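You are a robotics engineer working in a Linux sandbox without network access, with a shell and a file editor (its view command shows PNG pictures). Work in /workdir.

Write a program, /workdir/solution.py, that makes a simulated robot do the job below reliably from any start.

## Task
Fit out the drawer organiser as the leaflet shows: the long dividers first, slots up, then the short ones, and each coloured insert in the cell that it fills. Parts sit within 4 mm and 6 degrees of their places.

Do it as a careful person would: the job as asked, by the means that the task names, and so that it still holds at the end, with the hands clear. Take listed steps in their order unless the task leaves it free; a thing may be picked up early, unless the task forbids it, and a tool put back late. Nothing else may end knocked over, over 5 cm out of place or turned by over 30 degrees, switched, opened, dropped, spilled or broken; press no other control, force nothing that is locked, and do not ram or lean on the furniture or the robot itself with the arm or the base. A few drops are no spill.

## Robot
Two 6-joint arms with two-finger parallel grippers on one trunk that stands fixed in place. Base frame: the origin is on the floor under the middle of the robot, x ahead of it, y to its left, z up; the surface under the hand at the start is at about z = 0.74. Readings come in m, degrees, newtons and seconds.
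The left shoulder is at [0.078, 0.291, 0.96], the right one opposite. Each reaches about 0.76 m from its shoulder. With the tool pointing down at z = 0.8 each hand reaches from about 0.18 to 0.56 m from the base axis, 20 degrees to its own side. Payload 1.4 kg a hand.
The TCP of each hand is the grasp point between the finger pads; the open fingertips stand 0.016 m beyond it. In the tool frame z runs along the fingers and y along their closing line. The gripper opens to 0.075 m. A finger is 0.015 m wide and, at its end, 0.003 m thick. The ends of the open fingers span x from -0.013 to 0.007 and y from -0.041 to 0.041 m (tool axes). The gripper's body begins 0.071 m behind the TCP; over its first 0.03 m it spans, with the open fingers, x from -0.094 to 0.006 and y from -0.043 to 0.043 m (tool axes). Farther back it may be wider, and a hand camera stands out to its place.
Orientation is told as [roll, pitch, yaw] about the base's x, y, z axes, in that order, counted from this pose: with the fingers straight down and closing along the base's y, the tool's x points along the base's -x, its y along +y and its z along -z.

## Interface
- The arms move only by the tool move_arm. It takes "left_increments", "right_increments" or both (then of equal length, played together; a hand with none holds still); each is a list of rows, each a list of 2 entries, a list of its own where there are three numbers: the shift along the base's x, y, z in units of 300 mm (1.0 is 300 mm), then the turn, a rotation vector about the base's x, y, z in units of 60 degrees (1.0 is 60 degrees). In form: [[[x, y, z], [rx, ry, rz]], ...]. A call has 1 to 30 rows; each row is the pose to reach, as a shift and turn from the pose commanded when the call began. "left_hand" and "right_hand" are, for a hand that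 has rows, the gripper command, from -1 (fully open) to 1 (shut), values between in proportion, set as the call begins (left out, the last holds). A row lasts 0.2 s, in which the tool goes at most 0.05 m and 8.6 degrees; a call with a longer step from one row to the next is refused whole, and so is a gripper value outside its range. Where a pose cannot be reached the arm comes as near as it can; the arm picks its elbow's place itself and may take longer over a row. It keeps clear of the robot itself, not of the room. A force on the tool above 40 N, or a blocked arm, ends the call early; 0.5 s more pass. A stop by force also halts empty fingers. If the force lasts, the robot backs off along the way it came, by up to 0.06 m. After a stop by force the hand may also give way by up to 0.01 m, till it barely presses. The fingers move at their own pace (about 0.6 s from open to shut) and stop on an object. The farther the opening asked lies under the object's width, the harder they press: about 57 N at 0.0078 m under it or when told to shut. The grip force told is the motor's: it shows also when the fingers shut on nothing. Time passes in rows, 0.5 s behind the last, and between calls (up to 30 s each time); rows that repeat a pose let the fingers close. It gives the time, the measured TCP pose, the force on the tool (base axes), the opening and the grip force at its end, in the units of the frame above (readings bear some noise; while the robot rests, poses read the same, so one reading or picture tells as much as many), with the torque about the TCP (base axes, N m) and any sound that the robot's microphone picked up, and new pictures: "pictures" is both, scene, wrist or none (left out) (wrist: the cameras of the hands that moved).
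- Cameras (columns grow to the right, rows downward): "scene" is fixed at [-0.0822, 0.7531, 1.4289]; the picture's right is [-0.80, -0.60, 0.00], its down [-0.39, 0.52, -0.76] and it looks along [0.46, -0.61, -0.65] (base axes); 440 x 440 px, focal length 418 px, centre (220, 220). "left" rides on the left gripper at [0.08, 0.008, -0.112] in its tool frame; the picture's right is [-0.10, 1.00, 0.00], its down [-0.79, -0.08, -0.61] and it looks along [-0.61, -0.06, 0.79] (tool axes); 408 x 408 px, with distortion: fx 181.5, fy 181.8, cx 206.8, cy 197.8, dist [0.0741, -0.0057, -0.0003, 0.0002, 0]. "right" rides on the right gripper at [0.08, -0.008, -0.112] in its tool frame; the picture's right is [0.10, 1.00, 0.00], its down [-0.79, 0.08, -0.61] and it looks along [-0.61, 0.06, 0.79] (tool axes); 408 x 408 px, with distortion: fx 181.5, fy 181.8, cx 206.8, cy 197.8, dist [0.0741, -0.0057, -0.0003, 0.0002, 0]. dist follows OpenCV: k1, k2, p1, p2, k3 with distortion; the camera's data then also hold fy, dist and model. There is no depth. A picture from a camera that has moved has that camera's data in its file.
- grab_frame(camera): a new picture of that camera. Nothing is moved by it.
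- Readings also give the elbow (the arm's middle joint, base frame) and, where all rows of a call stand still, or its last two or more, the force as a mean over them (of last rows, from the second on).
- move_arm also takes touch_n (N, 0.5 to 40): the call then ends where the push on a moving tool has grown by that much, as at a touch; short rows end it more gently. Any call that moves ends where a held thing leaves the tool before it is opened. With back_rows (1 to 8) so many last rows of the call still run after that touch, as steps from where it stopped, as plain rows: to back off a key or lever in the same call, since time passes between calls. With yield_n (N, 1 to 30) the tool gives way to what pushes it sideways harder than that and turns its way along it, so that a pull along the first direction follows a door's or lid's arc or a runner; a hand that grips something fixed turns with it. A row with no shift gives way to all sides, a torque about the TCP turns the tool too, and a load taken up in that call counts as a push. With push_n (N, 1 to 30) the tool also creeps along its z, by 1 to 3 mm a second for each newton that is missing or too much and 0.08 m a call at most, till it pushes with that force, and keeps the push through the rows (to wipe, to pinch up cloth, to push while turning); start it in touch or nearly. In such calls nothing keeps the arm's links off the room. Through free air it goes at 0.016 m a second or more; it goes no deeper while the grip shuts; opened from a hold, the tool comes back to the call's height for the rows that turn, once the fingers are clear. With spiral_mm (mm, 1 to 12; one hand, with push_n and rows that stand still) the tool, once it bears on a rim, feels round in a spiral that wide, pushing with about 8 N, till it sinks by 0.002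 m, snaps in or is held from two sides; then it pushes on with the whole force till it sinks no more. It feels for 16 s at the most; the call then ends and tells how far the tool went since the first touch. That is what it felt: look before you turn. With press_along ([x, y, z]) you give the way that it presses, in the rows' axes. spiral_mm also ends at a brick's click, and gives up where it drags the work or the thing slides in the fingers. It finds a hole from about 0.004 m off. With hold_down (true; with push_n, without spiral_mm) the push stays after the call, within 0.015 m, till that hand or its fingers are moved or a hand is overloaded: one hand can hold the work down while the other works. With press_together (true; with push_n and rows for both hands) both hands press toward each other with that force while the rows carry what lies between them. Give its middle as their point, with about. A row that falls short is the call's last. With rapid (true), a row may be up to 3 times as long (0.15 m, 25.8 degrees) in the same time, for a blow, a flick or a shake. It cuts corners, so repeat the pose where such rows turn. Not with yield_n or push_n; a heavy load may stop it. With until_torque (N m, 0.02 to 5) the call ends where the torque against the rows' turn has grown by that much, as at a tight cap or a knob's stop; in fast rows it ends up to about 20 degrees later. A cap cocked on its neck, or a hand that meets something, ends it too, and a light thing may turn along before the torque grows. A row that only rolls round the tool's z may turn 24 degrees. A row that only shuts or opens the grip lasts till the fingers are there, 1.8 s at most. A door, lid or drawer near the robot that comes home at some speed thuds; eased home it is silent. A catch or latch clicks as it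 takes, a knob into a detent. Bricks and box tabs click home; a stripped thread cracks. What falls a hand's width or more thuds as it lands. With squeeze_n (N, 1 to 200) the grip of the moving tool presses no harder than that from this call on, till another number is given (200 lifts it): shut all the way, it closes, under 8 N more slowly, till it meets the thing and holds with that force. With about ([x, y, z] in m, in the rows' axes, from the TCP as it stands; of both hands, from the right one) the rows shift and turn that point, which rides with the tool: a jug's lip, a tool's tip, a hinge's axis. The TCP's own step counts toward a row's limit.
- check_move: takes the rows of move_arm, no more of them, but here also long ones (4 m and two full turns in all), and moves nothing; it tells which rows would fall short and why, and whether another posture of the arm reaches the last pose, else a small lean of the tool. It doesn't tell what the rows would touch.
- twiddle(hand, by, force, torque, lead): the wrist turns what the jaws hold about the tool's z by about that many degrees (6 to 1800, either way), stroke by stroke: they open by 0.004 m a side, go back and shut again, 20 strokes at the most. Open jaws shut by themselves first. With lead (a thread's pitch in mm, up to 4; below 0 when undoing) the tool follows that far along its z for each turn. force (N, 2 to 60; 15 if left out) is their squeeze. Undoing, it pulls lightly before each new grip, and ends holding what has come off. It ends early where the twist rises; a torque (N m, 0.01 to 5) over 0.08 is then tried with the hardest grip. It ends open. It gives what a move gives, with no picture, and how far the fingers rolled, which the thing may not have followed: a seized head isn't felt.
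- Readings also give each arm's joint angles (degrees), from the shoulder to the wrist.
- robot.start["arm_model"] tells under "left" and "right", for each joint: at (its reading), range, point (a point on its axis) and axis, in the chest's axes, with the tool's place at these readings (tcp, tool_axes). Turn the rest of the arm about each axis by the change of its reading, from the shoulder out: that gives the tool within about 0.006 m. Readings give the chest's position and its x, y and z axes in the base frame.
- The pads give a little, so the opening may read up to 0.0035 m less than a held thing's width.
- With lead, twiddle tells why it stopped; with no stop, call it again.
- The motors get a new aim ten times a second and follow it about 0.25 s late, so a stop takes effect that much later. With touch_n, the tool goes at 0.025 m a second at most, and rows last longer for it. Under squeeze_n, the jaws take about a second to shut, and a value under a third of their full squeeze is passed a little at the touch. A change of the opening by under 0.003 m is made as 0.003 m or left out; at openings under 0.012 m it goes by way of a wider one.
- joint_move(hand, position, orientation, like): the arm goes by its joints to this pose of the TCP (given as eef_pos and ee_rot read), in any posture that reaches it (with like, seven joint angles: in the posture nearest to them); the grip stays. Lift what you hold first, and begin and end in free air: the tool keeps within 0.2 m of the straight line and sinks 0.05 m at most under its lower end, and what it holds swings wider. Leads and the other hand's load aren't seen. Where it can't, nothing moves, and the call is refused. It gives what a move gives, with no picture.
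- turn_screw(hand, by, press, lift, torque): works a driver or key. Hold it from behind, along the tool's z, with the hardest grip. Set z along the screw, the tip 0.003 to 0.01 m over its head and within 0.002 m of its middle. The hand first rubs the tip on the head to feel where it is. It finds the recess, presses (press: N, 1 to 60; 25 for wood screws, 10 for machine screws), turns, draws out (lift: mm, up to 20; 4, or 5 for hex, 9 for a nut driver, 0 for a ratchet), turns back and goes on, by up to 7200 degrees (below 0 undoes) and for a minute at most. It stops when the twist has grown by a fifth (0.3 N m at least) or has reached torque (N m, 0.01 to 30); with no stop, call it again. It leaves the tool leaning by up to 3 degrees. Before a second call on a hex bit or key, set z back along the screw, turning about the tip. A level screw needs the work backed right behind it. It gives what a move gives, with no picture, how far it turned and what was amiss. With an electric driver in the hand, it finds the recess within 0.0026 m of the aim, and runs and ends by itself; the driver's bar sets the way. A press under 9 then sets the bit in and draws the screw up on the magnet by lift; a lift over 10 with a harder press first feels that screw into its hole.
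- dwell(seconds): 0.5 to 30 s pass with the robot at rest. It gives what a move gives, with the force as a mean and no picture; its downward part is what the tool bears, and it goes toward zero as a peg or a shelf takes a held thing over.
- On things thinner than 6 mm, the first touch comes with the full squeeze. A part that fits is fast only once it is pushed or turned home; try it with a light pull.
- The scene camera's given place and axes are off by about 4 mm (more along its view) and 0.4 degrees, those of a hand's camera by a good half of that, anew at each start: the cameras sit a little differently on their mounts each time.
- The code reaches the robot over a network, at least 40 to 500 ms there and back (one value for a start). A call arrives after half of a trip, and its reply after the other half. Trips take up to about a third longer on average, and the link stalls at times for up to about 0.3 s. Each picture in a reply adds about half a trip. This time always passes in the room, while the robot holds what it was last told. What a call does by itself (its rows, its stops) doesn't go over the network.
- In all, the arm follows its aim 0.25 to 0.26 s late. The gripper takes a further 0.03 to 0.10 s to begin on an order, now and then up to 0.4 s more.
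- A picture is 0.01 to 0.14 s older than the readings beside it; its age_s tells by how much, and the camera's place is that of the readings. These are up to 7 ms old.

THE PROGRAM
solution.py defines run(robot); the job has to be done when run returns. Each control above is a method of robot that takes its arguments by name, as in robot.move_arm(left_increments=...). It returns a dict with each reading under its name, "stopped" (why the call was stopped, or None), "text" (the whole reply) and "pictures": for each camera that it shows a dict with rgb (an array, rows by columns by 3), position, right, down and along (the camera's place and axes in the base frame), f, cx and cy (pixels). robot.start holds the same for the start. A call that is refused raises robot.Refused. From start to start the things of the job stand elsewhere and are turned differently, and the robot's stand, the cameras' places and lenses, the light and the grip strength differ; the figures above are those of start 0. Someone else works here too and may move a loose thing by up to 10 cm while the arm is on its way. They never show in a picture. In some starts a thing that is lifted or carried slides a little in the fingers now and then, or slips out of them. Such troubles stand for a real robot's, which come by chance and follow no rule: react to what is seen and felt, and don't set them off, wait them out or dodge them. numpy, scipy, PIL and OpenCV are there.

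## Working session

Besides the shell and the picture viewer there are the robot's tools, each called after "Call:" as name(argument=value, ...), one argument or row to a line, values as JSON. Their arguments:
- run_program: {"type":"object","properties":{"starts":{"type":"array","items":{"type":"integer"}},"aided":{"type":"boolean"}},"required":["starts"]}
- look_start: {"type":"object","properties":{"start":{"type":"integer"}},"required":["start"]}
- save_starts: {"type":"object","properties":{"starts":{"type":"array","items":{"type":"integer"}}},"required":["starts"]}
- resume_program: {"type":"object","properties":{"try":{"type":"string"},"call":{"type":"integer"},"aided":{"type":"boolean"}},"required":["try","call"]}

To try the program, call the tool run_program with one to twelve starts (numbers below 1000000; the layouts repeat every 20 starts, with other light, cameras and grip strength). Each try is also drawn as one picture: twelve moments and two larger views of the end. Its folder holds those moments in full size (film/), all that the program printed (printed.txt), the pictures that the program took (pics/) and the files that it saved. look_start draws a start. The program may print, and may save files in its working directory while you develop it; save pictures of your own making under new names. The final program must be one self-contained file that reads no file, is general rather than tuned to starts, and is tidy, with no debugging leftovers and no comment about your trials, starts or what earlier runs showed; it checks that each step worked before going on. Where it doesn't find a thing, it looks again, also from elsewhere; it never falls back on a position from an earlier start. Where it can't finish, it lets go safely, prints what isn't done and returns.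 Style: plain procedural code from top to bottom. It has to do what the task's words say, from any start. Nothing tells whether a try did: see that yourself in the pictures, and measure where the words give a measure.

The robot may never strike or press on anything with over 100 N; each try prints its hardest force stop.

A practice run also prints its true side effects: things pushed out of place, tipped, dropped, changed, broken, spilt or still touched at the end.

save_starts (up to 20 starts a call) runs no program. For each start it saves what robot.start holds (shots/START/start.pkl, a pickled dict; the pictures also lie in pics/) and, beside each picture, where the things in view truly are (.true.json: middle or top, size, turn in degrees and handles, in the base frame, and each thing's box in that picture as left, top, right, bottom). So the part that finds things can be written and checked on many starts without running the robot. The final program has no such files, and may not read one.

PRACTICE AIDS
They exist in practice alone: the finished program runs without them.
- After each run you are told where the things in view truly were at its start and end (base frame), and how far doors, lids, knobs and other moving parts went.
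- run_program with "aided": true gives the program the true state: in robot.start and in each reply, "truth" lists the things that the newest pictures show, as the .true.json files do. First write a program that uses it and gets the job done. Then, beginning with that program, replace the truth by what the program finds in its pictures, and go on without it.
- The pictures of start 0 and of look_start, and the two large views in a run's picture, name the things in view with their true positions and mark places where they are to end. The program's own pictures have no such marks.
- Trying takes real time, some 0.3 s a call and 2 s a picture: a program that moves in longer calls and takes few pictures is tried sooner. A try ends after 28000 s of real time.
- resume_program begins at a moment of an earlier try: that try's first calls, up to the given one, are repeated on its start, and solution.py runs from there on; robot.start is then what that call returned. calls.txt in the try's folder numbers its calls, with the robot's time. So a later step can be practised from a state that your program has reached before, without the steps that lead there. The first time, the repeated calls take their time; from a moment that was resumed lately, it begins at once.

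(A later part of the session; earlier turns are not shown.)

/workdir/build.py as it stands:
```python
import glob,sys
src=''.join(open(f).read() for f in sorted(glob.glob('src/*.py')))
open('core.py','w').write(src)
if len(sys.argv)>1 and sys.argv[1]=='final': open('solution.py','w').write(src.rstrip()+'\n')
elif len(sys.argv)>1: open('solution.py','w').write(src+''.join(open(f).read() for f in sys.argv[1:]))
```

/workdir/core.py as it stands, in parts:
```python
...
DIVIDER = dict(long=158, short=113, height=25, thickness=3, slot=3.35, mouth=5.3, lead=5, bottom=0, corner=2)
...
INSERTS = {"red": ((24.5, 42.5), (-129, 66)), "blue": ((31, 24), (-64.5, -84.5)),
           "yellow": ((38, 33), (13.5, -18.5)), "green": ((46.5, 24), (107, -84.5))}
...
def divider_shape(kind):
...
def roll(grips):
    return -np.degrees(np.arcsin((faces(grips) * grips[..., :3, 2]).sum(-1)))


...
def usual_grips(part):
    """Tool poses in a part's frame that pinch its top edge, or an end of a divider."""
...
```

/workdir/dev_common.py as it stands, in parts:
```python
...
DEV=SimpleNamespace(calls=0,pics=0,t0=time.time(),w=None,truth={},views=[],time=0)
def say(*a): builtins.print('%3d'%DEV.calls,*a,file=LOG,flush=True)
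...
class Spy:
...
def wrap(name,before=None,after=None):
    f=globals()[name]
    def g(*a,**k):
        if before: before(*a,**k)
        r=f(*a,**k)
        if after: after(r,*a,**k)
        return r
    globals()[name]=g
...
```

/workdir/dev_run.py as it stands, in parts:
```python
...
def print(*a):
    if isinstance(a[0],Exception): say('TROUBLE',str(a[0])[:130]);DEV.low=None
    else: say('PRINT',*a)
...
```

```bash
cd /workdir && cat src/g_find.py src/gg_hunt.py; cat summ.py meas.py; cat m0.txt m1.txt | cut -c1-200
```

```text
# ---------------------------------------------------------------- finding things

PLAN_STEP = 0.004
PLAN = np.stack(np.meshgrid(np.arange(0.1, 0.9, PLAN_STEP), np.arange(-0.8, 0.8, PLAN_STEP), indexing="ij"), -1)


def floor_plan(view, colour, heights):
    """Over the table: 1 where a block of this colour may stand, -1 where none can, 0 where the picture doesn't tell."""
    in_front = sum(view.colours[other] for other in INSERTS if other != colour)
    verdict, plans = view.free * np.clip(2 * view.colours[colour] - 1 + 0.8 * in_front, -1, 1), []
    for z in heights:
        seen = carry(invert(view.camera), np.dstack([PLAN, np.full(PLAN.shape[:2], z)]))
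        pixels = project(view.lens, seen)
        plans.append((seen[..., 2] > 0.03) * pick_pixels(verdict, pixels))
    return np.min(plans, 0).astype(np.float32)


def guesses(view, shape, others):
    """The likeliest poses for a shape that stands on the table, by its colour alone."""
    low, high = shape.bounds
    plan = floor_plan(view, shape.colour, (TABLE + 0.008, TABLE + max(0.008, high[2] - low[2] - 0.002)))
    for pose, boxes in others:
        if pose[2, 3] < TABLE + 0.005:
            plan[(np.abs((PLAN - pose[:2, 3]) @ pose[:2, :2]) < boxes[:, 1, :2].max(0)).all(-1)] = -1
    rim = 0.012
    reach = int((length(high[:2]) + 2 * rim) / PLAN_STEP)
    cells = np.stack(np.meshgrid(*[np.arange(-reach, reach + 1) * PLAN_STEP] * 2, indexing="ij"), -1)
    yaws = np.arange(0, 180, 3 if high[:2].max() > 0.1 else 7.5)
    scores = []
    for yaw in yaws:
        beyond = (np.abs(cells @ turn("z", yaw)[:2, :2]) - high[:2]).max(-1)
        inside, around = ramp(-beyond, -0.002, 0.002), (beyond > 0.002) & (beyond < rim)
        kernel = inside / inside.sum() - 0.3 * around / around.sum()
        scores.append(cv2.filter2D(plan, -1, kernel.astype(np.float32), borderType=cv2.BORDER_CONSTANT))
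    best, which, poses = np.max(scores, 0), np.argmax(scores, 0), []
    while len(poses) < 4 and best.max() > 0.35:
        cell = np.unravel_index(best.argmax(), best.shape)
        poses.append(shift(*PLAN[cell], TABLE - low[2]) @ turn("z", yaws[which[cell]]))
        best[length(PLAN - PLAN[cell]) < 0.035] = 0
    return poses


def framed(view, thing, pose):
    """How much of a thing at this pose from the camera lies in the picture."""
    return pick_pixels(view.free, project(view.lens, carry(pose, thing.shape.skin))[None]).mean()


def locate(w, view, thing, least=0.42):
    """Search the whole picture for a thing that stands on the table, and place it anew if it is there."""
    before, best = (thing.pose, thing.parent, w.mean.copy(), w.cov.copy()), None
    group, big = [thing] + children(w, thing), thing.name not in INSERTS
    others = things_about(w, but=group)
    anywhere = doubt_about(spread([50, 50, 0.01], [0.01, 0.01, 15]) if big else spread([50, 50, 8], [8, 8, 15]))
    near_guess = np.diag((spread([20, 20, 8], [2, 2, 4]) if big else spread(8, 6)) ** -2)
    for guess in guesses(view, thing.shape, others):
        for pose in guess @ turn("z", [0, 180 if big else 90]):
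            if big and thing.last is not None and pose[:3, 0] @ thing.last[:3, 0] < 0:
                continue
            if not big and box_gap(part_balls(thing, pose), others) < -0.005:
                continue
            put(w, thing, pose, anywhere)
            start, cov = expect(w, view.hand, thing)
            match = match_edges(w, view, group, start, np.linalg.inv(np.linalg.inv(cov) + near_guess))
            if match and match.quality > least and (best is None or match.merit > best[0].merit):
                best = match, pose
    thing.pose, thing.parent, w.mean, w.cov = before
    if best is None or big and (best[0].merit < 30 or framed(view, thing, best[0].pose) < 0.6):
        return False
    thing.votes = 0
    put(w, thing, best[1], anywhere)
    learn(w, view, thing, best[0])
    return True


def leeway(w, thing):
    """How far a thing may have been nudged, or may have slid in the fingers."""
    if is_held(thing):
        return doubt_about(spread([6, 0.5, 8], [0.5, 5, 0.5]), invert(within(w, thing, thing.parent)))
    if thing.name in ("case", "rack"):
        return doubt_about(spread([6, 6, 0], [0, 0, 2]))
    if thing.parent is w.rack:
        return doubt_about(spread([6, 0.5, 0.3], [1.5, 0.1, 0.2]))
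    return doubt_about(spread(4, 3))


def recognise(w, view, thing, suspect=False, but=None):
    """Learn from a thing's edges, also if it was moved: True if it is seen, False if not, None if it is out of view."""
    if not is_found(thing):
        return None
    group = [thing] + [child for child in children(w, thing) if child is not but and child.name not in INSERTS]
    start, cov = expect(w, view.hand, thing)
    match = match_edges(w, view, group, start, cov)
    if match is None:
        return None
    plain = match.edges.weights.sum() > 25
    if plain and (suspect or match.quality < 0.5):
        edge_on = is_held(thing) and thing.name in DIVIDER and abs(invert(start)[1, 3]) < 0.25 * length(start[:3, 3])
        doubt = doubt_about(spread([0, 0.5, 0], [0.5, 0, 0.5])) if edge_on else leeway(w, thing)
        wide = match_edges(w, view, group, start, cov + doubt)
        if wide and wide.quality > 0.42 and wide.merit > match.merit + 2 + 0.05 * match.score:
            loosen(w, thing, doubt)
            match = wide
    if plain and match.quality < 0.5 and thing.parent is None and lean(pose_of(w, thing)) < 25 and thing.name not in DIVIDER:
        thing.last = pose_of(w, thing)
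        if locate(w, view, thing, least=max(0.42, match.quality + 0.12)):
            return True
    if match.quality < (0.2 if thing.parent == view.hand else 0.35):
        return False if plain else None
    learn(w, view, thing, match)
    return True


def check_direction(w, view, thing):
    """Inserts look much alike from all sides, the other things from both ends: keep the way that the pictures favour."""
    other_way, doubt = (turn("z", 90), leeway(w, thing)) if thing.name in INSERTS else (turn("z", 180), 0)
    start, cov = expect(w, view.hand, thing)
    kept, turned = (match_edges(w, view, [thing], pose, cov + doubt) for pose in (start, start @ other_way))
    if not (kept and turned and max(kept.quality, turned.quality) > 0.35):
        return
    thing.votes += max(kept.score, turned.score) * (kept.quality - turned.quality) / max(kept.quality, turned.quality)
    if thing.votes < -2:
        change = np.eye(len(w.mean))
        change[thing.slot, thing.slot] = np.kron(np.eye(2), other_way[:3, :3].T)
        thing.votes, thing.pose, w.mean, w.cov = -thing.votes, thing.pose @ other_way, change @ w.mean, change @ w.cov @ change.T
        loosen(w, thing, doubt)
        learn(w, view, thing, turned)


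def snap(w, hand):
    w.arms[hand].visited.append(w.arms[hand].q)
    return make_view(w, hand, w.robot.grab_frame(camera=hand)["pictures"][hand])


def view_worth(w, hand, q, thing):
    """How much pictures from these joint angles would tell about a thing's pose."""
    arm = w.arms[hand]
    chosen = w.random.permutation(len(thing.shape.points))[:70]
    points, tangents = thing.shape.points[chosen], thing.shape.tangents[chosen]
    poses = invert(true_pose(hand, q, w.mean[arm.slot]) @ arm.mount) @ pose_of(w, thing)
    seen = carry(poses, points)
    distance = length(seen)
    weights = (seen[..., 2] > 0.05) * pick_pixels(cv2.erode(free_pixels(w, hand, arm.opening), np.ones((21, 21))), project(arm.lens, seen))
    centres, radii = standing_balls(w, OTHER[hand])
    centres = carry(poses @ invert(pose_of(w, thing)), centres)
    weights *= ~hidden(seen, centres, radii) * thing.shape.weights[chosen]
    across = np.cross(seen @ poses[:, :3, :3] / distance[..., None], tangents)
    slopes = np.concatenate([across, np.cross(points, across)], -1) * spread(2, 1) / (distance[..., None] + 0.1) / 0.006
    information = np.swapaxes(slopes * weights[..., None], 1, 2) @ slopes
    return np.linalg.slogdet(np.eye(6) + information)[1] + 12 * weights.sum(1) / thing.shape.weights[chosen].sum()


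def go_and_see(w, hand, things, keep_off=(), nearest=0.13):
    """Take a camera to a new place from which it sees these things well, clear of some postures of the other arm."""
    arm, draw = w.arms[hand], lambda low, high: w.random.uniform(low, high, 6000)
    poses = turn("z", draw(-180, 180)) @ turn("y", draw(-55, 15)) @ turn("x", draw(-35, 35)) @ DOWN
    rays = np.stack([draw(-0.4, 0.4), draw(-0.7, -0.2), draw(1, 1)], -1)
    targets = carry(arm.mount, rays * (draw(nearest, 0.45) / length(rays))[:, None])
    poses[:, :3, 3] = pose_of(w, things[0])[:3, 3] - (poses[:, :3, :3] @ targets[..., None])[..., 0]
    steep = -(poses[:, :3, :3] @ (rays @ arm.mount[:3, :3].T)[..., None])[:, 2, 0] / length(rays) > (0.25 if is_held(things[0]) else 0.6)
    q = motors(w, hand, poses[steep & (poses[:, 2, 3] > TABLE + 0.1)])
    q = q[ease(hand, q, w.mean[arm.slot]) > 7][:700]
    q = q[clearance(w, hand, q) > 0.03]
    for posture in keep_off:
        q = q[arms_gap(w, hand, q, arm.opening, posture, READY) > 0.025]
    if len(q):
        worth = sum(view_worth(w, hand, q, thing) / (1 + 2 * i) for i, thing in enumerate(things)) - 0.01 * length(q - arm.q)
        worth -= sum(3 * np.exp(-(length(q - before) / 50) ** 2) for before in arm.visited[-5:])
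        for goal in q[np.argsort(-worth)[:6]]:
            path = find_path(w, hand, goal)
            if path:
                follow(w, hand, path)
                return snap(w, hand)
    return None


LOOKOUTS = ((0.36, 0.30, 0, -15), (0.36, 0.10, -20, -15), (0.50, 0.36, 0, -25), (0.28, 0.32, 0, -5), (0.42, 0.25, 60, -15),
            (0.34, 0.46, 20, -15), (0.42, 0.25, -70, -15), (0.42, 0.0, -50, -15), (0.30, 0.05, -70, -5), (0.45, 0.5, -30, -20))


def lookouts(w, hand):
    """Pictures from one place after another, high above the table."""
    for x, y, yaw, pitch in LOOKOUTS + w.random.normal(0, min(1, w.troubles), np.shape(LOOKOUTS)) * (0.03, 0.03, 10, 4):
        goal = motors(w, hand, shift(x, SIDE[hand] * y, 0.975) @ turn("z", SIDE[hand] * yaw) @ turn("y", pitch) @ DOWN)
        path = find_path(w, hand, goal) if room_in_joints(goal) > 3 and clearance(w, hand, goal) > 0.02 else None
        if path:
            follow(w, hand, path)
            yield snap(w, hand)


def search(w, hands, wanted):
    """Look over the table till these things are found."""
    for hand in hands:
        if all(is_found(thing) for thing in wanted):
            return
        for view in lookouts(w, hand):
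            for thing in (w.case, w.rack):
                recognise(w, view, thing)
            for thing in wanted:
                if not is_found(thing):
                    locate(w, view, thing)
            if all(is_found(thing) for thing in wanted):
                break
        go_home(w, hand)
    if not all(is_found(thing) for thing in wanted):
        raise Trouble("not found: " + ", ".join(thing.name for thing in wanted if not is_found(thing)))


def near_hand(pose):
    return "left" if pose[1, 3] > 0 else "right"


def calibrate(w):
    """Learn the arms' errors anew, and the places of the things with them, from views that frame them well."""
    standing = [thing for thing in [w.case, w.rack] + w.inserts if is_found(thing) and thing.parent is None]
    forget_arms(w)
    for thing in standing:
        loosen(w, thing, 8 * leeway(w, thing))
    for hand in HANDS:
        beside = [thing for thing in [w.rack] * 2 + standing[1:] if near_hand(pose_of(w, thing)) == hand]
        for target in [w.case] * 3 + beside:
            view = go_and_see(w, hand, [target]) if target.name not in INSERTS or target.votes < 10 else None
            for thing in standing:
                if view and recognise(w, view, thing) and (thing is target or thing.name in INSERTS):
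                    for part in children(w, thing) or [thing]:
                        if part.origin is None:
                            check_direction(w, view, part)
        go_home(w, hand)


def survey(w):
    """Find every thing, keep clear of the leaflet behind the case, and note the stretch of table that is in use."""
    forget_arms(w)
    for thing in [w.case, w.rack] + w.inserts:
        forget(w, thing)
    search(w, HANDS, [w.rack, w.case])
    rim = carry(pose_of(w, w.case), corners(w.case))
    w.furniture[3:] = [(shift(max(rim[:, 0].max() + 0.01, 0.57), rim[:, 1].mean(), TABLE) @ turn("y", 33), np.array([LEAFLET]))]
    search(w, HANDS[::-1], w.inserts)
    calibrate(w)
    feet = np.vstack([carry(pose_of(w, thing), corners(thing))[:, :2] for thing in w.things])
    w.area = np.array([feet.min(0), feet.max(0)])


# ---------------------------------------------------------------- finding a part that has fallen

CUBE_TURNS = from_twist(np.c_[np.zeros((24, 3)), Rotation.create_group("O").as_rotvec()])
SLANTS = np.arange(8) * np.pi / 8


def clues(w, view, part):
    """Pixel by pixel: the distance to what is known, the part's colour, and edges of each slant that nothing explains."""
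    lens, size = view.lens, view.free.shape
    pixels = np.dstack(np.meshgrid(np.arange(size[1]), np.arange(size[0]))).reshape(-1, 1, 2) + 0.5
    matrix = np.array([[lens["f"], 0, lens["cx"]], [0, lens["fy"], lens["cy"]], [0, 0, 1]])
    rays = np.c_[cv2.undistortPoints(pixels, matrix, np.array(lens["dist"]))[:, 0], np.ones(len(pixels))]
    rays /= length(rays)[:, None]
    known = [(thing, invert(view.camera) @ pose_of(w, thing)) for thing in w.things if is_found(thing)]
    depth = nearest_hit([(pose, thing.shape) for thing, pose in known], rays).reshape(size)
    shaded = hidden(2 * rays, carry(invert(view.camera), view.other_arm[0]), view.other_arm[1]).reshape(size)
    colour = view.colours[part.shape.colour]
    credit = 1 if part.name in INSERTS else 0.3 * np.isinf(depth)

    explained = np.zeros((len(SLANTS), *size), np.uint8)
    for thing, pose in known:
        edges = visible_edges(w, view, [thing], pose)
        for pixel, normal in zip(project(lens, carry(pose, edges.points)), edges.normals):
            ends = np.round(pixel + np.outer((-3, 3), normal[::-1] * [1, -1])).astype(int).tolist()
            for layer in np.flatnonzero(np.abs(np.cos(SLANTS) * normal[0] + np.sin(SLANTS) * normal[1]) > 0.9):
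                cv2.line(explained[layer], *ends, 1, 3)
    slopes = [cv2.Sobel(view.rgb, -1, *order) / (4 * (view.rgb.mean(2, keepdims=True) + 40)) for order in ((1, 0), (0, 1))]
    lines = []
    for slant, old in zip(SLANTS, explained):
        across, along = (length(np.cos(a) * slopes[0] + np.sin(a) * slopes[1]) for a in (slant, slant + np.pi / 2))
        strength = np.maximum(across - 2 * along, 0) ** 2
        lines.append(strength / (strength + 0.08 ** 2) * (1 - old) * cv2.dilate(colour, np.ones((5, 5))) * view.free)
    return SimpleNamespace(view=view, depth=np.where(shaded | (view.free < 1), 0, depth),
                           colour=credit * colour - (1 - colour), lines=np.array(lines, np.float32))


def likeness(sights, part, poses, blur):
    """How well the outline of the part's box at each pose suits the clues, give or take this many pixels."""
    box = corners(part) - 0.001 * np.sign(corners(part))
    sides = [(a, b - a) for a in box for b in box if np.count_nonzero(b - a) == 1 and (b - a).sum() > 0.02]
    points, steps = np.concatenate([[(a + t * side, 0.001 * side / length(side))
                                     for t in np.linspace(0.1, 0.9, 1 + round(length(side) / 0.035))]
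                                    for a, side in sides]).swapaxes(0, 1).astype(np.float32)
    total = np.zeros(len(poses))
    for clue in sights:
        wide = np.array([cv2.dilate(layer, np.ones((blur + 1, blur + 1))) for layer in clue.lines])
        worth = np.array([cv2.GaussianBlur(layer, (0, 0), blur / 2) - cv2.blur(layer, (41, 41)) for layer in wide])
        worth += 0.5 * cv2.GaussianBlur(clue.colour.astype(np.float32), (0, 0), blur / 2)
        for first in range(0, len(poses), 5000):
            at = (invert(clue.view.camera) @ poses[first:first + 5000]).astype(np.float32)
            seen = carry(at, points)
            pixels = project(clue.view.lens, seen)
            way = project(clue.view.lens, carry(at, points + steps)) - pixels
            slant = np.round(np.arctan2(way[..., 0], -way[..., 1]) / SLANTS[1]).astype(int) % len(SLANTS)
            x, y = np.moveaxis(np.clip(np.round(pixels), 0, len(clue.depth) - 1).astype(int), -1, 0)
            total[first:first + 5000] += np.where(length(seen) < clue.depth[y, x] + 0.004, worth[slant, y, x], -0.05).mean(1)
    return total


def likely_poses(w, sights, part, centre):
    """Strew poses in which the part might lie, let the best climb, and return a few unlike ones."""
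    count, half = 100000, part.shape.bounds[1]
    wobble = w.random.normal(size=(count, 3)) * w.random.choice([0, 0.1, 0.4], (count, 1))
    faces = CUBE_TURNS[np.abs(CUBE_TURNS[:, 2, :3]) @ half < 0.05]
    poses = turn("z", w.random.uniform(-180, 180, count)) @ from_twist(np.c_[0 * wobble, wobble]) @ w.random.choice(faces, count)
    poses[:, :2, 3] = centre[:2] + w.random.normal(size=(count, 2)) * w.random.choice([0.03, 0.06, 0.12], (count, 1))
    poses[:, 2, 3] = TABLE + np.abs(poses[:, 2, :3]) @ half + w.random.choice([0, 0.009, 0.009, 0.025, 0.058], count)
    stride = np.r_[np.maximum(1, half / 0.05), [1 / np.delete(half, axis).max() for axis in range(3)]]
    for blur, keep in ((8, 1500), (4, 300), (2, 60)):
        poses = poses[np.argsort(-likeness(sights, part, poses, blur))]
        cells = np.round(np.c_[poses[:, :3, 3], np.abs(poses[:, :3, :3]) @ half] / 0.008)
        poses = poses[np.sort(np.unique(cells, axis=0, return_index=True)[1])[:keep]]
        for _ in range(6):
            size = (12000 // keep, len(poses), 6)
            draws = w.random.normal(size=size) * (w.random.random(size) < 0.5)
            tried = np.concatenate([poses[None], poses @ from_twist(0.0008 * blur * stride * draws)])
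            scores = likeness(sights, part, tried.reshape(-1, 4, 4), blur).reshape(-1, len(poses))
            poses = tried[scores.argmax(0), range(len(poses))]
    chosen = []
    for pose in poses[np.argsort(-scores.max(0))]:
        box = carry(pose, corners(part))
        if all(length(box[:, None] - carry(other, corners(part))).min(1).max() > 0.012 for other in chosen):
            chosen.append(pose)
    return chosen[:6]


def fit_views(w, views, part, pose):
    """Lay a part's edges on several pictures in turn."""
    for doubt in (doubt_about(spread(4, 5 * 0.03 / np.maximum(0.03, part.shape.bounds[1, [1, 0, 0]]))), doubt_about(spread(1, 1))):
        matches = []
        for view in views:
            put(w, part, pose, 0)
            match = match_edges(w, view, [part], invert(view.camera) @ pose, doubt + doubt_about(spread(0.7, 0.2)))
            matches += [match] if match else []
            if match and match.quality > 0.35:
                pose, doubt = view.camera @ match.pose, np.linalg.inv(np.linalg.inv(doubt) + 0.3 * match.information)
    put(w, part, None, 0)
    return SimpleNamespace(pose=pose, merit=sum(match.merit for match in matches), good=sum(match.quality > 0.42 for match in matches),
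                           quality=sum(match.score for match in matches) / (1 + sum(match.edges.weights.sum() for match in matches)))


def pin_down(w, sights, part, centre):
    """The best fit for a part that lies where it was before, or anyhow near this place; None if there is none."""
    half, solids = part.shape.bounds[1], w.furniture[:1] + things_about(w)
    alike = CUBE_TURNS[np.abs(np.abs(CUBE_TURNS[:, :3, :3]) @ half - half).max(1) < 0.006]
    poses = [pose for pose in (part.last, part.origin) if pose is not None]
    poses += [pose @ way for pose in likely_poses(w, sights, part, centre) for way in alike]
    fits = [fit_views(w, [clue.view for clue in sights], part, pose) for pose in poses]
    fits = [fit for fit in fits if fit.good >= 2 and box_gap(part_balls(part, fit.pose), solids) > -0.005]
    return max(fits, key=lambda fit: fit.merit, default=None)


def hunt(w, part):
    """Look for a lost part around its last place, then farther and farther from it."""
    for reach in (0, 0.04, 0.1, 0.15, 0.2):
        centre, sights = np.r_[part.last[:2, 3] + w.random.normal(0, reach, 2), TABLE + 0.03], []
        near = near_hand(shift(*centre))
        for hand in (near, near, near, OTHER[near]):
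            put(w, part, shift(*centre) @ turn("z", heading(part.last)), 0)
            try:
                view = go_and_see(w, hand, [part], nearest=0.24)
            finally:
                put(w, part, None, 0)
            if view:
                for thing in (w.case, w.rack):
                    recognise(w, view, thing)
                sights.append(clues(w, view, part))
        fit = pin_down(w, sights, part, centre) if len(sights) > 1 else None
        if fit and fit.quality > 0.5 - 0.4 * reach:
            put(w, part, fit.pose, doubt_about(spread(2, 2 * 0.03 / np.maximum(0.03, part.shape.bounds[1, [1, 0, 0]]))))
            part.votes = 0
            return
    raise Trouble(f"the {part.name} part cannot be found")


import sys,glob,re
# python3 summ.py RUN [starts] : one line per start
for d in sorted(glob.glob(f'runs/{sys.argv[1]}_start*'),key=lambda d:int(d.split('start')[1])):
    if sys.argv[2:] and d.split('start')[1] not in sys.argv[2:]: continue
    out=[];cur=None;ns=0;dragging=False;last=None
    for l in open(d+'/log.txt'):
        m=re.match(r' *(\d+) +(.*)',l)
        if not m:
            if 'Error' in l or 'Refused' in l or 'Trouble' in l: out.append('!!'+l.strip()[:90])
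            continue
        n,t=m.groups();a=t.split()
        if not a: continue
        if a[0]=='LOWER': cur=[a[1][0]+a[1][-1]+a[2][0].upper(),0,0,n];up=True
        elif a[0]=='feet' and cur and a[1]=='move':
            z=(float(a[4])+float(a[8]))/2
            if z>74 and not up: up=True
            if z<67 and up: up=False;cur[1]+=1
            if z<50.5 and last is not None and last>=50.5: cur[2]+=1
            last=z
        elif a[0]=='LOWERED': out.append('%s%s'%(cur[0],'' if cur[1]<=1 else '(%d/%d@%s)'%tuple(cur[1:])));cur=None
        elif a[0]=='HANDOVER': out.append('>')
        elif a[0]=='DRAGGED': out.append('drag%.0f'%(float(a[1])*1e3));dragging=False
        elif a[0]=='TROUBLE':
            s='[%s%s]'%('%s %d/%d '%tuple(cur[:3]) if cur else '',re.sub('the |arm |part |hand ','',t[8:].split('{')[0])[:70].strip());cur=None
            if not out or out[-1].split('@')[0]!=s: out.append(s+'@'+n)
        elif a[0]=='MOVED' and dragging: pass
        elif a[0]=='DRAG': dragging=True
        elif a[0] in('MOVED','FOUND','SETDOWN'): out.append('{%s}@%s'%(re.sub(' +',' ',t)[:90],n))
        elif a[0] in('RESULT','PRINT'): out.append(t)
        elif a[0]=='NOT': ns+=1
        elif a[0]=='real': out.append('| %s calls, %ss, ns%d'%(n,a[2],ns))
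    print(d.split('/')[1],' '.join(out))
"""usage: meas.py FILE ; each line: start, then x y z yaw (mm, deg) for case, 2 long, 3 short, red, yellow, green, blue"""
import sys,numpy as np
G={'red':(-129,66),'yellow':(13.5,-18.5),'green':(107,-84.5),'blue':(-64.5,-84.5)}
for line in open(sys.argv[1]):
    v=line.replace(';',' ').split()
    if not v: continue
    s=v[0];v=np.array(v[1:],float).reshape(10,4);c=v[0];a=np.radians(c[3])
    loc=(v[1:,:2]-c[:2])@np.array([[np.cos(a),-np.sin(a)],[np.sin(a),np.cos(a)]]);yaw=v[1:,3]-c[3];z=v[1:,2]
    o=np.r_[np.argsort(loc[:2,1]),2+np.argsort(loc[2:5,0]),5,6,7,8];loc,yaw,z=loc[o],yaw[o],z[o]
    goal=np.array([(0,-56),(0,19),(-100,0),(-29,0),(56,0),*G.values()])
    d=np.linalg.norm(np.c_[loc-goal,z-np.r_[[773]*5,[782]*4]],axis=1)
    per=np.r_[[360]*5,[180]*4];dy=np.abs((yaw-np.r_[0,0,90,90,90,0,0,0,0]+per/2)%per-per/2)
    print(s,'worst %.1f mm, %.0f deg'%(d.max(),dy.max()),'OK' if d.max()<4 and dy.max()<6 else 'FAIL')
```

```bash
cd /workdir && cat > dev_force.py <<'EOF'
# forces the rarely used grips: every handover has an end grip in it; inserts are taken by a rolled wall pinch
_pair_costs=pair_costs
def is_end(part,g): return np.abs(g[:,0,3])>DIVIDER[part.name]/1000-0.0175
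def pair_costs(part,first,second):
    c=_pair_costs(part,first,second)
    if part.name in DIVIDER: c=c+np.where(is_end(part,first)[:,None]|is_end(part,second),0,25).astype(np.float32)
    return c
_pick_costs=pick_costs
def pick_costs(w,hand,part,grips):
    c=_pick_costs(w,hand,part,grips)
    if part.name in INSERTS and part.origin is None and getattr(DEV,'force',0):
        want={'red':18,'blue':26,'yellow':34,'green':34}[part.name]
        c=c+np.where(np.abs(np.abs(roll(grips))-want)<3,0,np.where(np.abs(roll(grips))>10,20,60))
    return c
_plan_pick=plan_pick
def plan_pick(w,part,route):
    DEV.force=1
    try: return _plan_pick(w,part,route)
    finally: DEV.force=0
wrap('take',before=lambda w,h,p,g:say('PRINT','roll%.0f'%roll(g)) if abs(roll(g))>5 else say('PRINT','end') if p.name in DIVIDER and is_end(p,g[None])[0] else 0)
MOST_STEPS=26
EOF
python3 - <<'EOF'
import core,numpy as np
from core import *
from types import SimpleNamespace
for k in('long','short'):
    p=SimpleNamespace(name=k,shape=divider_shape(k));g=usual_grips(p)
    print(k,len(g),np.unique(np.round(np.abs(g[:,0,3])*1e3)), (np.abs(g[:,0,3])>DIVIDER[k]/1000-0.0175).sum())
EOF
pgrep -af mock.py; cat m0.txt m1.txt | cut -c1-160
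```

```text
long 220 [  0.  15.  30.  45.  60.  75.  90. 105. 120. 135. 142.] 32
short 216 [ 0. 15. 30. 45. 60. 75. 90. 97.] 32
```

```bash
cd /workdir && ps -o pid,etime,time,cmd -p 12915,12922 | cut -c1-60; sleep 60; cat m0.txt m1.txt | cut -c1-160; python3 build.py dev_common.py dev_force.py dev_run.py
```

```text
  PID     ELAPSED     TIME CMD
6 ok {moved green} case 557,-142,92 drag60 > lR > lR > sR > sR > sR rR bR yR gR drag-60 |45s
7 ok {moved case} case 424,34,-5 lL lL > > sL > > sL > > sL rR bR yR gR |41s
66 ok {moved red} case 569,7,-177 drag100 > lR > lR sL sL sL rR bR yR gR drag-100 |39s
67 ok {moved yellow} case 459,-79,4 lL lL > sR > sR > > sL rR bR yR gR |45s
```

Call:
run_program(
  starts=[0,2,3,4,5,9,10,13],
  aided=true,
)

```text
start 0: the program ran to its end; ended at 746 s after 441 calls; force stops 0; side effects: none; picture: runs/037_start0/film.png
truly, at the start (base frame, m): bamboo case middle [0.383, 0.053, 0.769], turned -89.0 degrees; long divider middle [0.437, 0.495, 0.774], turned -9.0 degrees; long divider middle [0.429, 0.447, 0.774], turned 171.0 degrees; short divider middle [0.421, 0.4, 0.774], turned -9.0 degrees; short divider middle [0.413, 0.353, 0.774], turned -9.0 degrees; short divider middle [0.405, 0.305, 0.774], turned 171.0 degrees; red insert middle [0.388, -0.225, 0.783], turned -133.0 degrees; yellow insert middle [0.538, -0.366, 0.783], turned 140.0 degrees; green insert middle [0.381, -0.341, 0.783], turned 123.0 degrees; blue insert middle [0.565, -0.217, 0.78], turned 82.0 degrees; bin board middle [0.424, -0.25, 0.744], turned -92.0 degrees; divider board middle [0.421, 0.4, 0.752], turned -99.0 degrees; leaflet middle [0.722, 0.057, 0.873], turned -90.0 degrees
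truly, at the end (base frame, m): bamboo case middle [0.383, 0.053, 0.769], turned -89.0 degrees; long divider middle [0.402, 0.053, 0.773], turned -89.0 degrees; long divider middle [0.328, 0.052, 0.773], turned -89.0 degrees; short divider middle [0.383, 0.081, 0.773], turned 1.0 degrees; short divider middle [0.381, 0.152, 0.773], turned 1.0 degrees; short divider middle [0.384, -0.003, 0.773], turned 1.0 degrees; red insert middle [0.447, 0.182, 0.782], turned -89.0 degrees; yellow insert middle [0.364, 0.037, 0.782], turned -89.0 degrees; green insert middle [0.301, -0.056, 0.782], turned -90.0 degrees; blue insert middle [0.299, 0.114, 0.782], turned 91.0 degrees; bin board middle [0.424, -0.25, 0.744], turned -92.0 degrees; divider board middle [0.421, 0.4, 0.752], turned -99.0 degrees

start 2: the program ran to its end; ended at 986 s after 619 calls; force stops 0; side effects: none; picture: runs/037_start2/film.png
truly, at the start (base frame, m): bamboo case middle [0.572, -0.169, 0.769], turned 0.0 degrees; long divider middle [0.536, 0.314, 0.774], turned 3.0 degrees; long divider middle [0.539, 0.267, 0.774], turned -177.0 degrees; short divider middle [0.541, 0.219, 0.774], turned 3.0 degrees; short divider middle [0.544, 0.171, 0.774], turned 3.0 degrees; short divider middle [0.546, 0.123, 0.774], turned -177.0 degrees; red insert middle [0.545, -0.407, 0.783], turned 73.0 degrees; yellow insert middle [0.687, -0.519, 0.783], turned 128.0 degrees; green insert middle [0.451, -0.551, 0.783], turned -21.0 degrees; blue insert middle [0.675, -0.422, 0.783], turned 12.0 degrees; divider board middle [0.541, 0.219, 0.752], turned -87.0 degrees
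truly, at the end (base frame, m): bamboo case middle [0.57, -0.163, 0.769], turned 0.0 degrees; long divider middle [0.569, -0.144, 0.773], turned 0.0 degrees; long divider middle [0.569, -0.219, 0.773], turned 0.0 degrees; short divider middle [0.54, -0.163, 0.773], turned 90.0 degrees; short divider middle [0.625, -0.163, 0.773], turned 90.0 degrees; short divider middle [0.469, -0.163, 0.773], turned 90.0 degrees; red insert middle [0.441, -0.097, 0.782], turned 0.0 degrees; yellow insert middle [0.583, -0.183, 0.782], turned 180.0 degrees; green insert middle [0.674, -0.249, 0.782], turned 0.0 degrees; blue insert middle [0.505, -0.248, 0.782], turned -180.0 degrees; divider board middle [0.541, 0.219, 0.752], turned -87.0 degrees; bin board middle [0.575, -0.498, 0.744], turned -94.0 degrees

start 3: the program ran to its end; ended at 816 s after 505 calls; force stops 0; side effects: none; picture: runs/037_start3/film.png
truly, at the start (base frame, m): bamboo case middle [0.414, -0.024, 0.769], turned -92.0 degrees; long divider middle [0.399, 0.408, 0.774], turned 7.0 degrees; long divider middle [0.405, 0.361, 0.774], turned -173.0 degrees; short divider middle [0.41, 0.313, 0.774], turned 7.0 degrees; short divider middle [0.416, 0.265, 0.774], turned 7.0 degrees; short divider middle [0.421, 0.218, 0.774], turned -173.0 degrees; red insert middle [0.407, -0.355, 0.783], turned -172.0 degrees; yellow insert middle [0.538, -0.363, 0.783], turned 46.0 degrees; green insert middle [0.288, -0.454, 0.778], turned -56.0 degrees; blue insert middle [0.512, -0.259, 0.783], turned -17.0 degrees; bin board middle [0.444, -0.374, 0.744], turned -80.0 degrees; divider board middle [0.41, 0.313, 0.752], turned -83.0 degrees
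truly, at the end (base frame, m): bamboo case middle [0.414, -0.024, 0.769], turned -92.0 degrees; long divider middle [0.358, -0.022, 0.773], turned -92.0 degrees; long divider middle [0.433, -0.025, 0.773], turned -92.0 degrees; short divider middle [0.417, 0.076, 0.773], turned -2.0 degrees; short divider middle [0.415, 0.005, 0.773], turned -2.0 degrees; short divider middle [0.412, -0.08, 0.773], turned -2.0 degrees; red insert middle [0.485, 0.105, 0.782], turned -92.0 degrees; yellow insert middle [0.394, -0.038, 0.782], turned 88.0 degrees; green insert middle [0.325, -0.13, 0.782], turned 88.0 degrees; blue insert middle [0.332, 0.045, 0.782], turned 89.0 degrees; divider board middle [0.41, 0.312, 0.752], turned -83.0 degrees; bin board middle [0.444, -0.374, 0.744], turned -80.0 degrees

start 4: the program ran to its end; ended at 794 s after 498 calls; force stops 0; side effects: none; picture: runs/037_start4/film.png
truly, at the start (base frame, m): bamboo case middle [0.402, 0.073, 0.769], turned -5.0 degrees; long divider middle [0.401, 0.493, 0.774], turned 0.0 degrees; long divider middle [0.402, 0.445, 0.774], turned -180.0 degrees; short divider middle [0.402, 0.397, 0.774], turned 0.0 degrees; short divider middle [0.402, 0.349, 0.774], turned 0.0 degrees; short divider middle [0.402, 0.301, 0.774], turned -180.0 degrees; red insert middle [0.42, -0.359, 0.783], turned 2.0 degrees; yellow insert middle [0.506, -0.316, 0.783], turned 111.0 degrees; green insert middle [0.342, -0.371, 0.783], turned 104.0 degrees; blue insert middle [0.472, -0.157, 0.783], turned 159.0 degrees; bin board middle [0.402, -0.267, 0.744], turned -83.0 degrees; divider board middle [0.402, 0.397, 0.752], turned -90.0 degrees
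truly, at the end (base frame, m): bamboo case middle [0.402, 0.073, 0.769], turned -5.0 degrees; long divider middle [0.403, 0.092, 0.773], turned -5.0 degrees; long divider middle [0.397, 0.017, 0.773], turned -5.0 degrees; short divider middle [0.373, 0.075, 0.773], turned 85.0 degrees; short divider middle [0.458, 0.068, 0.773], turned 85.0 degrees; short divider middle [0.302, 0.081, 0.773], turned 85.0 degrees; red insert middle [0.279, 0.15, 0.782], turned 174.0 degrees; yellow insert middle [0.414, 0.053, 0.782], turned 174.0 degrees; green insert middle [0.502, -0.02, 0.782], turned -5.0 degrees; blue insert middle [0.329, -0.005, 0.782], turned 174.0 degrees; bin board middle [0.402, -0.267, 0.744], turned -83.0 degrees; divider board middle [0.402, 0.397, 0.752], turned -90.0 degrees

start 5: the program ran to its end; ended at 1440 s after 699 calls; force stops 0; side effects: none; picture: runs/037_start5/film.png
truly, at the start (base frame, m): bamboo case middle [0.428, -0.035, 0.769], turned 85.0 degrees; long divider middle [0.412, 0.406, 0.774], turned 7.0 degrees; long divider middle [0.417, 0.358, 0.774], turned -173.0 degrees; short divider middle [0.423, 0.31, 0.774], turned 7.0 degrees; short divider middle [0.428, 0.263, 0.774], turned 7.0 degrees; short divider middle [0.434, 0.215, 0.774], turned -173.0 degrees; red insert middle [0.475, -0.287, 0.783], turned 143.0 degrees; yellow insert middle [0.557, -0.427, 0.782], turned 135.0 degrees; green insert middle [0.29, -0.399, 0.782], turned 13.0 degrees; blue insert middle [0.453, -0.485, 0.781], turned 78.0 degrees; divider board middle [0.423, 0.31, 0.752], turned -83.0 degrees; bin board middle [0.425, -0.354, 0.744], turned -93.0 degrees
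truly, at the end (base frame, m): bamboo case middle [0.425, -0.032, 0.769], turned 81.0 degrees; long divider middle [0.405, -0.03, 0.773], turned 81.0 degrees; long divider middle [0.479, -0.041, 0.773], turned 81.0 degrees; short divider middle [0.408, -0.131, 0.773], turned 171.0 degrees; short divider middle [0.42, -0.061, 0.773], turned 171.0 degrees; short divider middle [0.433, 0.023, 0.773], turned 171.0 degrees; red insert middle [0.337, -0.15, 0.782], turned -99.0 degrees; yellow insert middle [0.444, -0.022, 0.782], turned 80.0 degrees; green insert middle [0.525, 0.061, 0.782], turned 80.0 degrees; blue insert middle [0.497, -0.11, 0.782], turned -100.0 degrees; divider board middle [0.423, 0.31, 0.752], turned -83.0 degrees; bin board middle [0.425, -0.354, 0.744], turned -93.0 degrees; leaflet middle [0.725, -0.101, 0.873], turned -98.0 degrees

start 9: the program ran to its end; ended at 868 s after 489 calls; force stops 0; side effects: none; picture: runs/037_start9/film.png
truly, at the start (base frame, m): bamboo case middle [0.395, 0.009, 0.769], turned 11.0 degrees; long divider middle [0.438, 0.432, 0.774], turned -17.0 degrees; long divider middle [0.424, 0.386, 0.774], turned 163.0 degrees; short divider middle [0.41, 0.34, 0.774], turned -17.0 degrees; short divider middle [0.396, 0.294, 0.774], turned -17.0 degrees; short divider middle [0.382, 0.248, 0.774], turned 163.0 degrees; red insert middle [0.432, -0.238, 0.783], turned -104.0 degrees; yellow insert middle [0.462, -0.379, 0.783], turned 96.0 degrees; green insert middle [0.298, -0.406, 0.781], turned 173.0 degrees; blue insert middle [0.353, -0.326, 0.783], turned 178.0 degrees; divider board middle [0.41, 0.34, 0.752], turned -107.0 degrees; bin board middle [0.444, -0.342, 0.744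], turned -97.0 degrees
truly, at the end (base frame, m): bamboo case middle [0.395, 0.009, 0.769], turned 11.0 degrees; long divider middle [0.392, 0.028, 0.773], turned 11.0 degrees; long divider middle [0.406, -0.046, 0.773], turned 11.0 degrees; short divider middle [0.45, 0.02, 0.773], turned 101.0 degrees; short divider middle [0.367, 0.003, 0.773], turned 101.0 degrees; short divider middle [0.298, -0.01, 0.773], turned 101.0 degrees; red insert middle [0.257, 0.048, 0.782], turned 12.0 degrees; yellow insert middle [0.413, -0.007, 0.782], turned -169.0 degrees; green insert middle [0.516, -0.052, 0.782], turned 11.0 degrees; blue insert middle [0.348, -0.086, 0.782], turned -168.0 degrees; divider board middle [0.41, 0.34, 0.752], turned -107.0 degrees; bin board middle [0.445, -0.342, 0.744], turned -97.0 degrees

start 10: the program ran to its end; ended at 1065 s after 682 calls; force stops 0; side effects: none; picture: runs/037_start10/film.png
truly, at the start (base frame, m): bamboo case middle [0.556, -0.174, 0.769], turned -4.0 degrees; long divider middle [0.567, 0.313, 0.774], turned -8.0 degrees; long divider middle [0.561, 0.265, 0.774], turned 172.0 degrees; short divider middle [0.554, 0.218, 0.774], turned -8.0 degrees; short divider middle [0.548, 0.17, 0.774], turned -8.0 degrees; short divider middle [0.542, 0.122, 0.774], turned 172.0 degrees; red insert middle [0.534, -0.368, 0.783], turned -98.0 degrees; yellow insert middle [0.671, -0.522, 0.783], turned 144.0 degrees; green insert middle [0.557, -0.542, 0.783], turned -49.0 degrees; blue insert middle [0.672, -0.379, 0.783], turned -25.0 degrees; divider board middle [0.554, 0.218, 0.752], turned -98.0 degrees
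truly, at the end (base frame, m): bamboo case middle [0.561, -0.163, 0.769], turned -8.0 degrees; long divider middle [0.563, -0.144, 0.773], turned -8.0 degrees; long divider middle [0.553, -0.219, 0.773], turned -8.0 degrees; short divider middle [0.616, -0.171, 0.773], turned 82.0 degrees; short divider middle [0.532, -0.159, 0.773], turned 82.0 degrees; short divider middle [0.462, -0.149, 0.773], turned 82.0 degrees; red insert middle [0.442, -0.079, 0.782], turned -7.0 degrees; yellow insert middle [0.57, -0.183, 0.782], turned 171.0 degrees; green insert middle [0.653, -0.262, 0.782], turned -7.0 degrees; blue insert middle [0.485, -0.239, 0.782], turned -8.0 degrees; divider board middle [0.554, 0.217, 0.752], turned -98.0 degrees; bin board middle [0.581, -0.445, 0.744], turned -89.0 degrees

start 13: the program ran to its end; ended at 878 s after 534 calls; force stops 0; side effects: none; picture: runs/037_start13/film.png
truly, at the start (base frame, m): bamboo case middle [0.478, -0.021, 0.769], turned -87.0 degrees; long divider middle [0.419, 0.41, 0.774], turned -2.0 degrees; long divider middle [0.418, 0.362, 0.774], turned 178.0 degrees; short divider middle [0.416, 0.314, 0.774], turned -2.0 degrees; short divider middle [0.415, 0.266, 0.774], turned -2.0 degrees; short divider middle [0.414, 0.218, 0.774], turned 178.0 degrees; red insert middle [0.296, -0.269, 0.781], turned 18.0 degrees; yellow insert middle [0.477, -0.391, 0.783], turned -58.0 degrees; green insert middle [0.342, -0.448, 0.783], turned 100.0 degrees; blue insert middle [0.453, -0.255, 0.783], turned 100.0 degrees; divider board middle [0.416, 0.314, 0.752], turned -92.0 degrees; bin board middle [0.428, -0.351, 0.744], turned -94.0 degrees; leaflet middle [0.725, -0.036,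 0.873], turned -89.0 degrees
truly, at the end (base frame, m): bamboo case middle [0.478, -0.021, 0.769], turned -87.0 degrees; long divider middle [0.422, -0.024, 0.773], turned -87.0 degrees; long divider middle [0.497, -0.02, 0.773], turned -87.0 degrees; short divider middle [0.476, 0.008, 0.773], turned 3.0 degrees; short divider middle [0.473, 0.078, 0.773], turned 3.0 degrees; short divider middle [0.481, -0.078, 0.773], turned 3.0 degrees; red insert middle [0.536, 0.111, 0.782], turned 92.0 degrees; yellow insert middle [0.46, -0.036, 0.782], turned -86.0 degrees; green insert middle [0.401, -0.132, 0.782], turned -87.0 degrees; blue insert middle [0.391, 0.038, 0.782], turned -87.0 degrees; divider board middle [0.416, 0.314, 0.752], turned -92.0 degrees; bin board middle [0.428, -0.351, 0.744], turned -94.0 degrees
```

```bash
cd /workdir; python3 summ.py 037; cat m0.txt m1.txt | wc -l; grep -h -E 'FAIL|\[|!' m0.txt m1.txt | cut -c1-330; pgrep -af mock.py
```

```text
037_start0 > PRINT end > l1L l0L s3L s2L > PRINT end > s4L PRINT roll-18 {MOVED red insert [0.388, -0.225, 0.783] -133.0 [0.398, -0.227, 0.795] -126.0}@284 rdL PRINT roll26 {MOVED blue insert [0.565, -0.217, 0.78] 82.0 [0.577, -0.22, 0.786] 76.0}@319 beR PRINT roll-34 {MOVED yellow insert [0.538, -0.366, 0.783] 140.0 [0.543, -0.358, 0.801] 142.0}@352 {SETDOWN yellow}@354 ywR PRINT roll-34 {MOVED green insert [0.381, -0.341, 0.783] 123.0 [0.39, -0.335, 0.797] 123.0}@402 gnR RESULT OK | 441 calls, 911s, ns2
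037_start2 drag55 > PRINT end > PRINT end > l1R(2/2@120) l0L drag84 s4L > PRINT end > s2L > PRINT end > s3R PRINT roll18 {MOVED red insert [0.545, -0.407, 0.783] 73.0 [0.55, -0.408, 0.796] 74.0}@429 rdR PRINT roll-26 {MOVED blue insert [0.675, -0.422, 0.783] 12.0 [0.685, -0.413, 0.796] 23.0}@463 beR PRINT roll26 {MOVED yellow insert [0.687, -0.519, 0.783] 128.0 [0.685, -0.532, 0.798] 117.0}@500 [right cannot reach]@500 ywR PRINT roll-34 {MOVED green insert [0.451, -0.551, 0.783] -21.0 [0.459, -0.555, 0.809] -20.0}@541 gnR(2/2@543) drag3 RESULT OK | 619 calls, 1155s, ns4
037_start3 l0L > PRINT end > l1L(2/1@121) s2L s3L > PRINT end > s4L PRINT roll18 {MOVED red insert [0.407, -0.355, 0.783] -172.0 [0.403, -0.36, 0.793] -178.0}@306 {SETDOWN red}@308 [red has moved]@321 rdR PRINT roll-26 {MOVED blue insert [0.512, -0.259, 0.783] -17.0 [0.51, -0.248, 0.792] -8.0}@386 beR PRINT roll34 {MOVED yellow insert [0.538, -0.363, 0.783] 46.0 [0.546, -0.371, 0.799] 46.0}@421 ywR PRINT roll34 {MOVED green insert [0.288, -0.454, 0.778] -56.0 [0.273, -0.464, 0.783] -55.0}@461 gnR RESULT OK | 505 calls, 984s, ns4
037_start4 > PRINT end > PRINT end > l1R(4/3@95) l0L s4L s2L s3L PRINT roll-18 {MOVED red insert [0.42, -0.359, 0.783] 2.0 [0.428, -0.357, 0.79] 7.0}@322 rdR PRINT roll-26 {MOVED blue insert [0.472, -0.157, 0.783] 159.0 [0.474, -0.148, 0.793] 159.0}@356 beR(2/1@359) PRINT roll-34 {MOVED yellow insert [0.506, -0.316, 0.783] 111.0 [0.518, -0.311, 0.799] 112.0}@408 ywR PRINT roll-34 {MOVED green insert [0.342, -0.371, 0.783] 104.0 [0.354, -0.369, 0.794] 104.0}@442 {SETDOWN green}@444 gnR RESULT OK | 498 calls, 956s, ns3
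037_start5 [left was stopped: stopped in row 7 (left hand): held thing left tool;]@42 {FOUND long1 [414. 358. 774.] hd -173 lean 0 off 1 -173.0 0}@62 drag27 l1L [left was stopped: stopped in row 8 (left hand): held thing left tool;]@132 {FOUND long0 [412. 406. 774.] hd 7 lean 0 off 1 7.0 0}@151 [right was stopped: stopped in row 1 (left hand): held thing left tool;]@163 {FOUND long0 [409. 406. 774.] hd 7 lean 0 off 1 7.0 0}@203 drag52 > PRINT end > l0L drag106 > PRINT end > s2L > PRINT end > s3L s4L PRINT roll-18 {MOVED red insert [0.475, -0.287, 0.783] 143.0 [0.48, -0.281, 0.796] 143.0}@497 rdR PRINT roll-26 {MOVED blue insert [0.453, -0.485, 0.781] 78.0 [0.465, -0.49, 0.787] 78.0}@534 beR(2/1@537) PRINT roll34 {MOVED yellow insert [0.557, -0.427, 0.782] 135.0 [0.569, -0.434, 0.801] 139.0}@585 ywR PRINT roll34 {MOVED green insert [0.29, -0.399, 0.782] 13.0 [0.285, -0.383, 0.789] 13.0}@622 {SETDOWN green}@626 gnR drag3 RESULT OK | 699 calls, 1493s, ns3
037_start9 l1L(2/3@56) l0L s4L > PRINT end [no clear way for right arm]@185 > PRINT end > s3L > PRINT end > s2L PRINT roll-18 {MOVED red insert [0.432, -0.238, 0.783] -104.0 [0.43, -0.231, 0.789] -100.0}@324 rdR PRINT roll26 {MOVED blue insert [0.353, -0.326, 0.783] 178.0 [0.352, -0.336, 0.793] 178.0}@360 beR PRINT roll34 {MOVED yellow insert [0.462, -0.379, 0.783] 96.0 [0.463, -0.39, 0.803] 96.0}@392 ywR PRINT roll34 {MOVED green insert [0.298, -0.406, 0.781] 173.0 [0.294, -0.419, 0.794] 173.0}@427 {SETDOWN green}@430 gnR RESULT OK | 489 calls, 1006s, ns6
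037_start10 drag25 > PRINT end > PRINT end > l1R l0L(4/3@158) drag50 s4L > PRINT end > s3L(2/2@349) > PRINT end > PRINT end > s2R PRINT roll-18 {MOVED red insert [0.534, -0.368, 0.783] -98.0 [0.541, -0.369, 0.796] -98.0}@501 rdR PRINT roll26 {MOVED blue insert [0.672, -0.379, 0.783] -25.0 [0.682, -0.389, 0.796] -32.0}@535 beR PRINT roll34 {MOVED yellow insert [0.671, -0.522, 0.783] 144.0 [0.68, -0.53, 0.799] 145.0}@570 ywR PRINT roll-34 {MOVED green insert [0.557, -0.542, 0.783] -49.0 [0.563, -0.553, 0.809] -50.0}@606 gnR(2/1@609) drag-3 RESULT OK | 682 calls, 1246s, ns13
037_start13 l0L > PRINT end > PRINT end > l1R(2/2@127) s3L s2L > PRINT end > PRINT end > s4R PRINT roll-18 {MOVED red insert [0.296, -0.269, 0.781] 18.0 [0.3, -0.271, 0.792] 27.0}@354 rdL PRINT roll-26 {MOVED blue insert [0.453, -0.255, 0.783] 100.0 [0.464, -0.248, 0.792] 107.0}@391 beR PRINT roll-34 {MOVED yellow insert [0.477, -0.391, 0.783] -58.0 [0.487, -0.385, 0.797] -58.0}@433 {SETDOWN yellow}@436 ywR PRINT roll-34 {MOVED green insert [0.342, -0.448, 0.783] 100.0 [0.356, -0.445, 0.792] 100.0}@485 gnR RESULT OK | 534 calls, 1053s, ns5
101
12 ok case 480,-59,93 > lR > lR > sR > sR > sR rR bR yR down:green !load -1 gL |129s
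68 ok case 477,49,-87 lL lL sL sL sL rL bR yR gR !load -0 |37s
85 ok case 507,-99,87 drag30 > lR > lR > sR > sR > sR rR bR !load -3 yR gR drag-30 |48s
```

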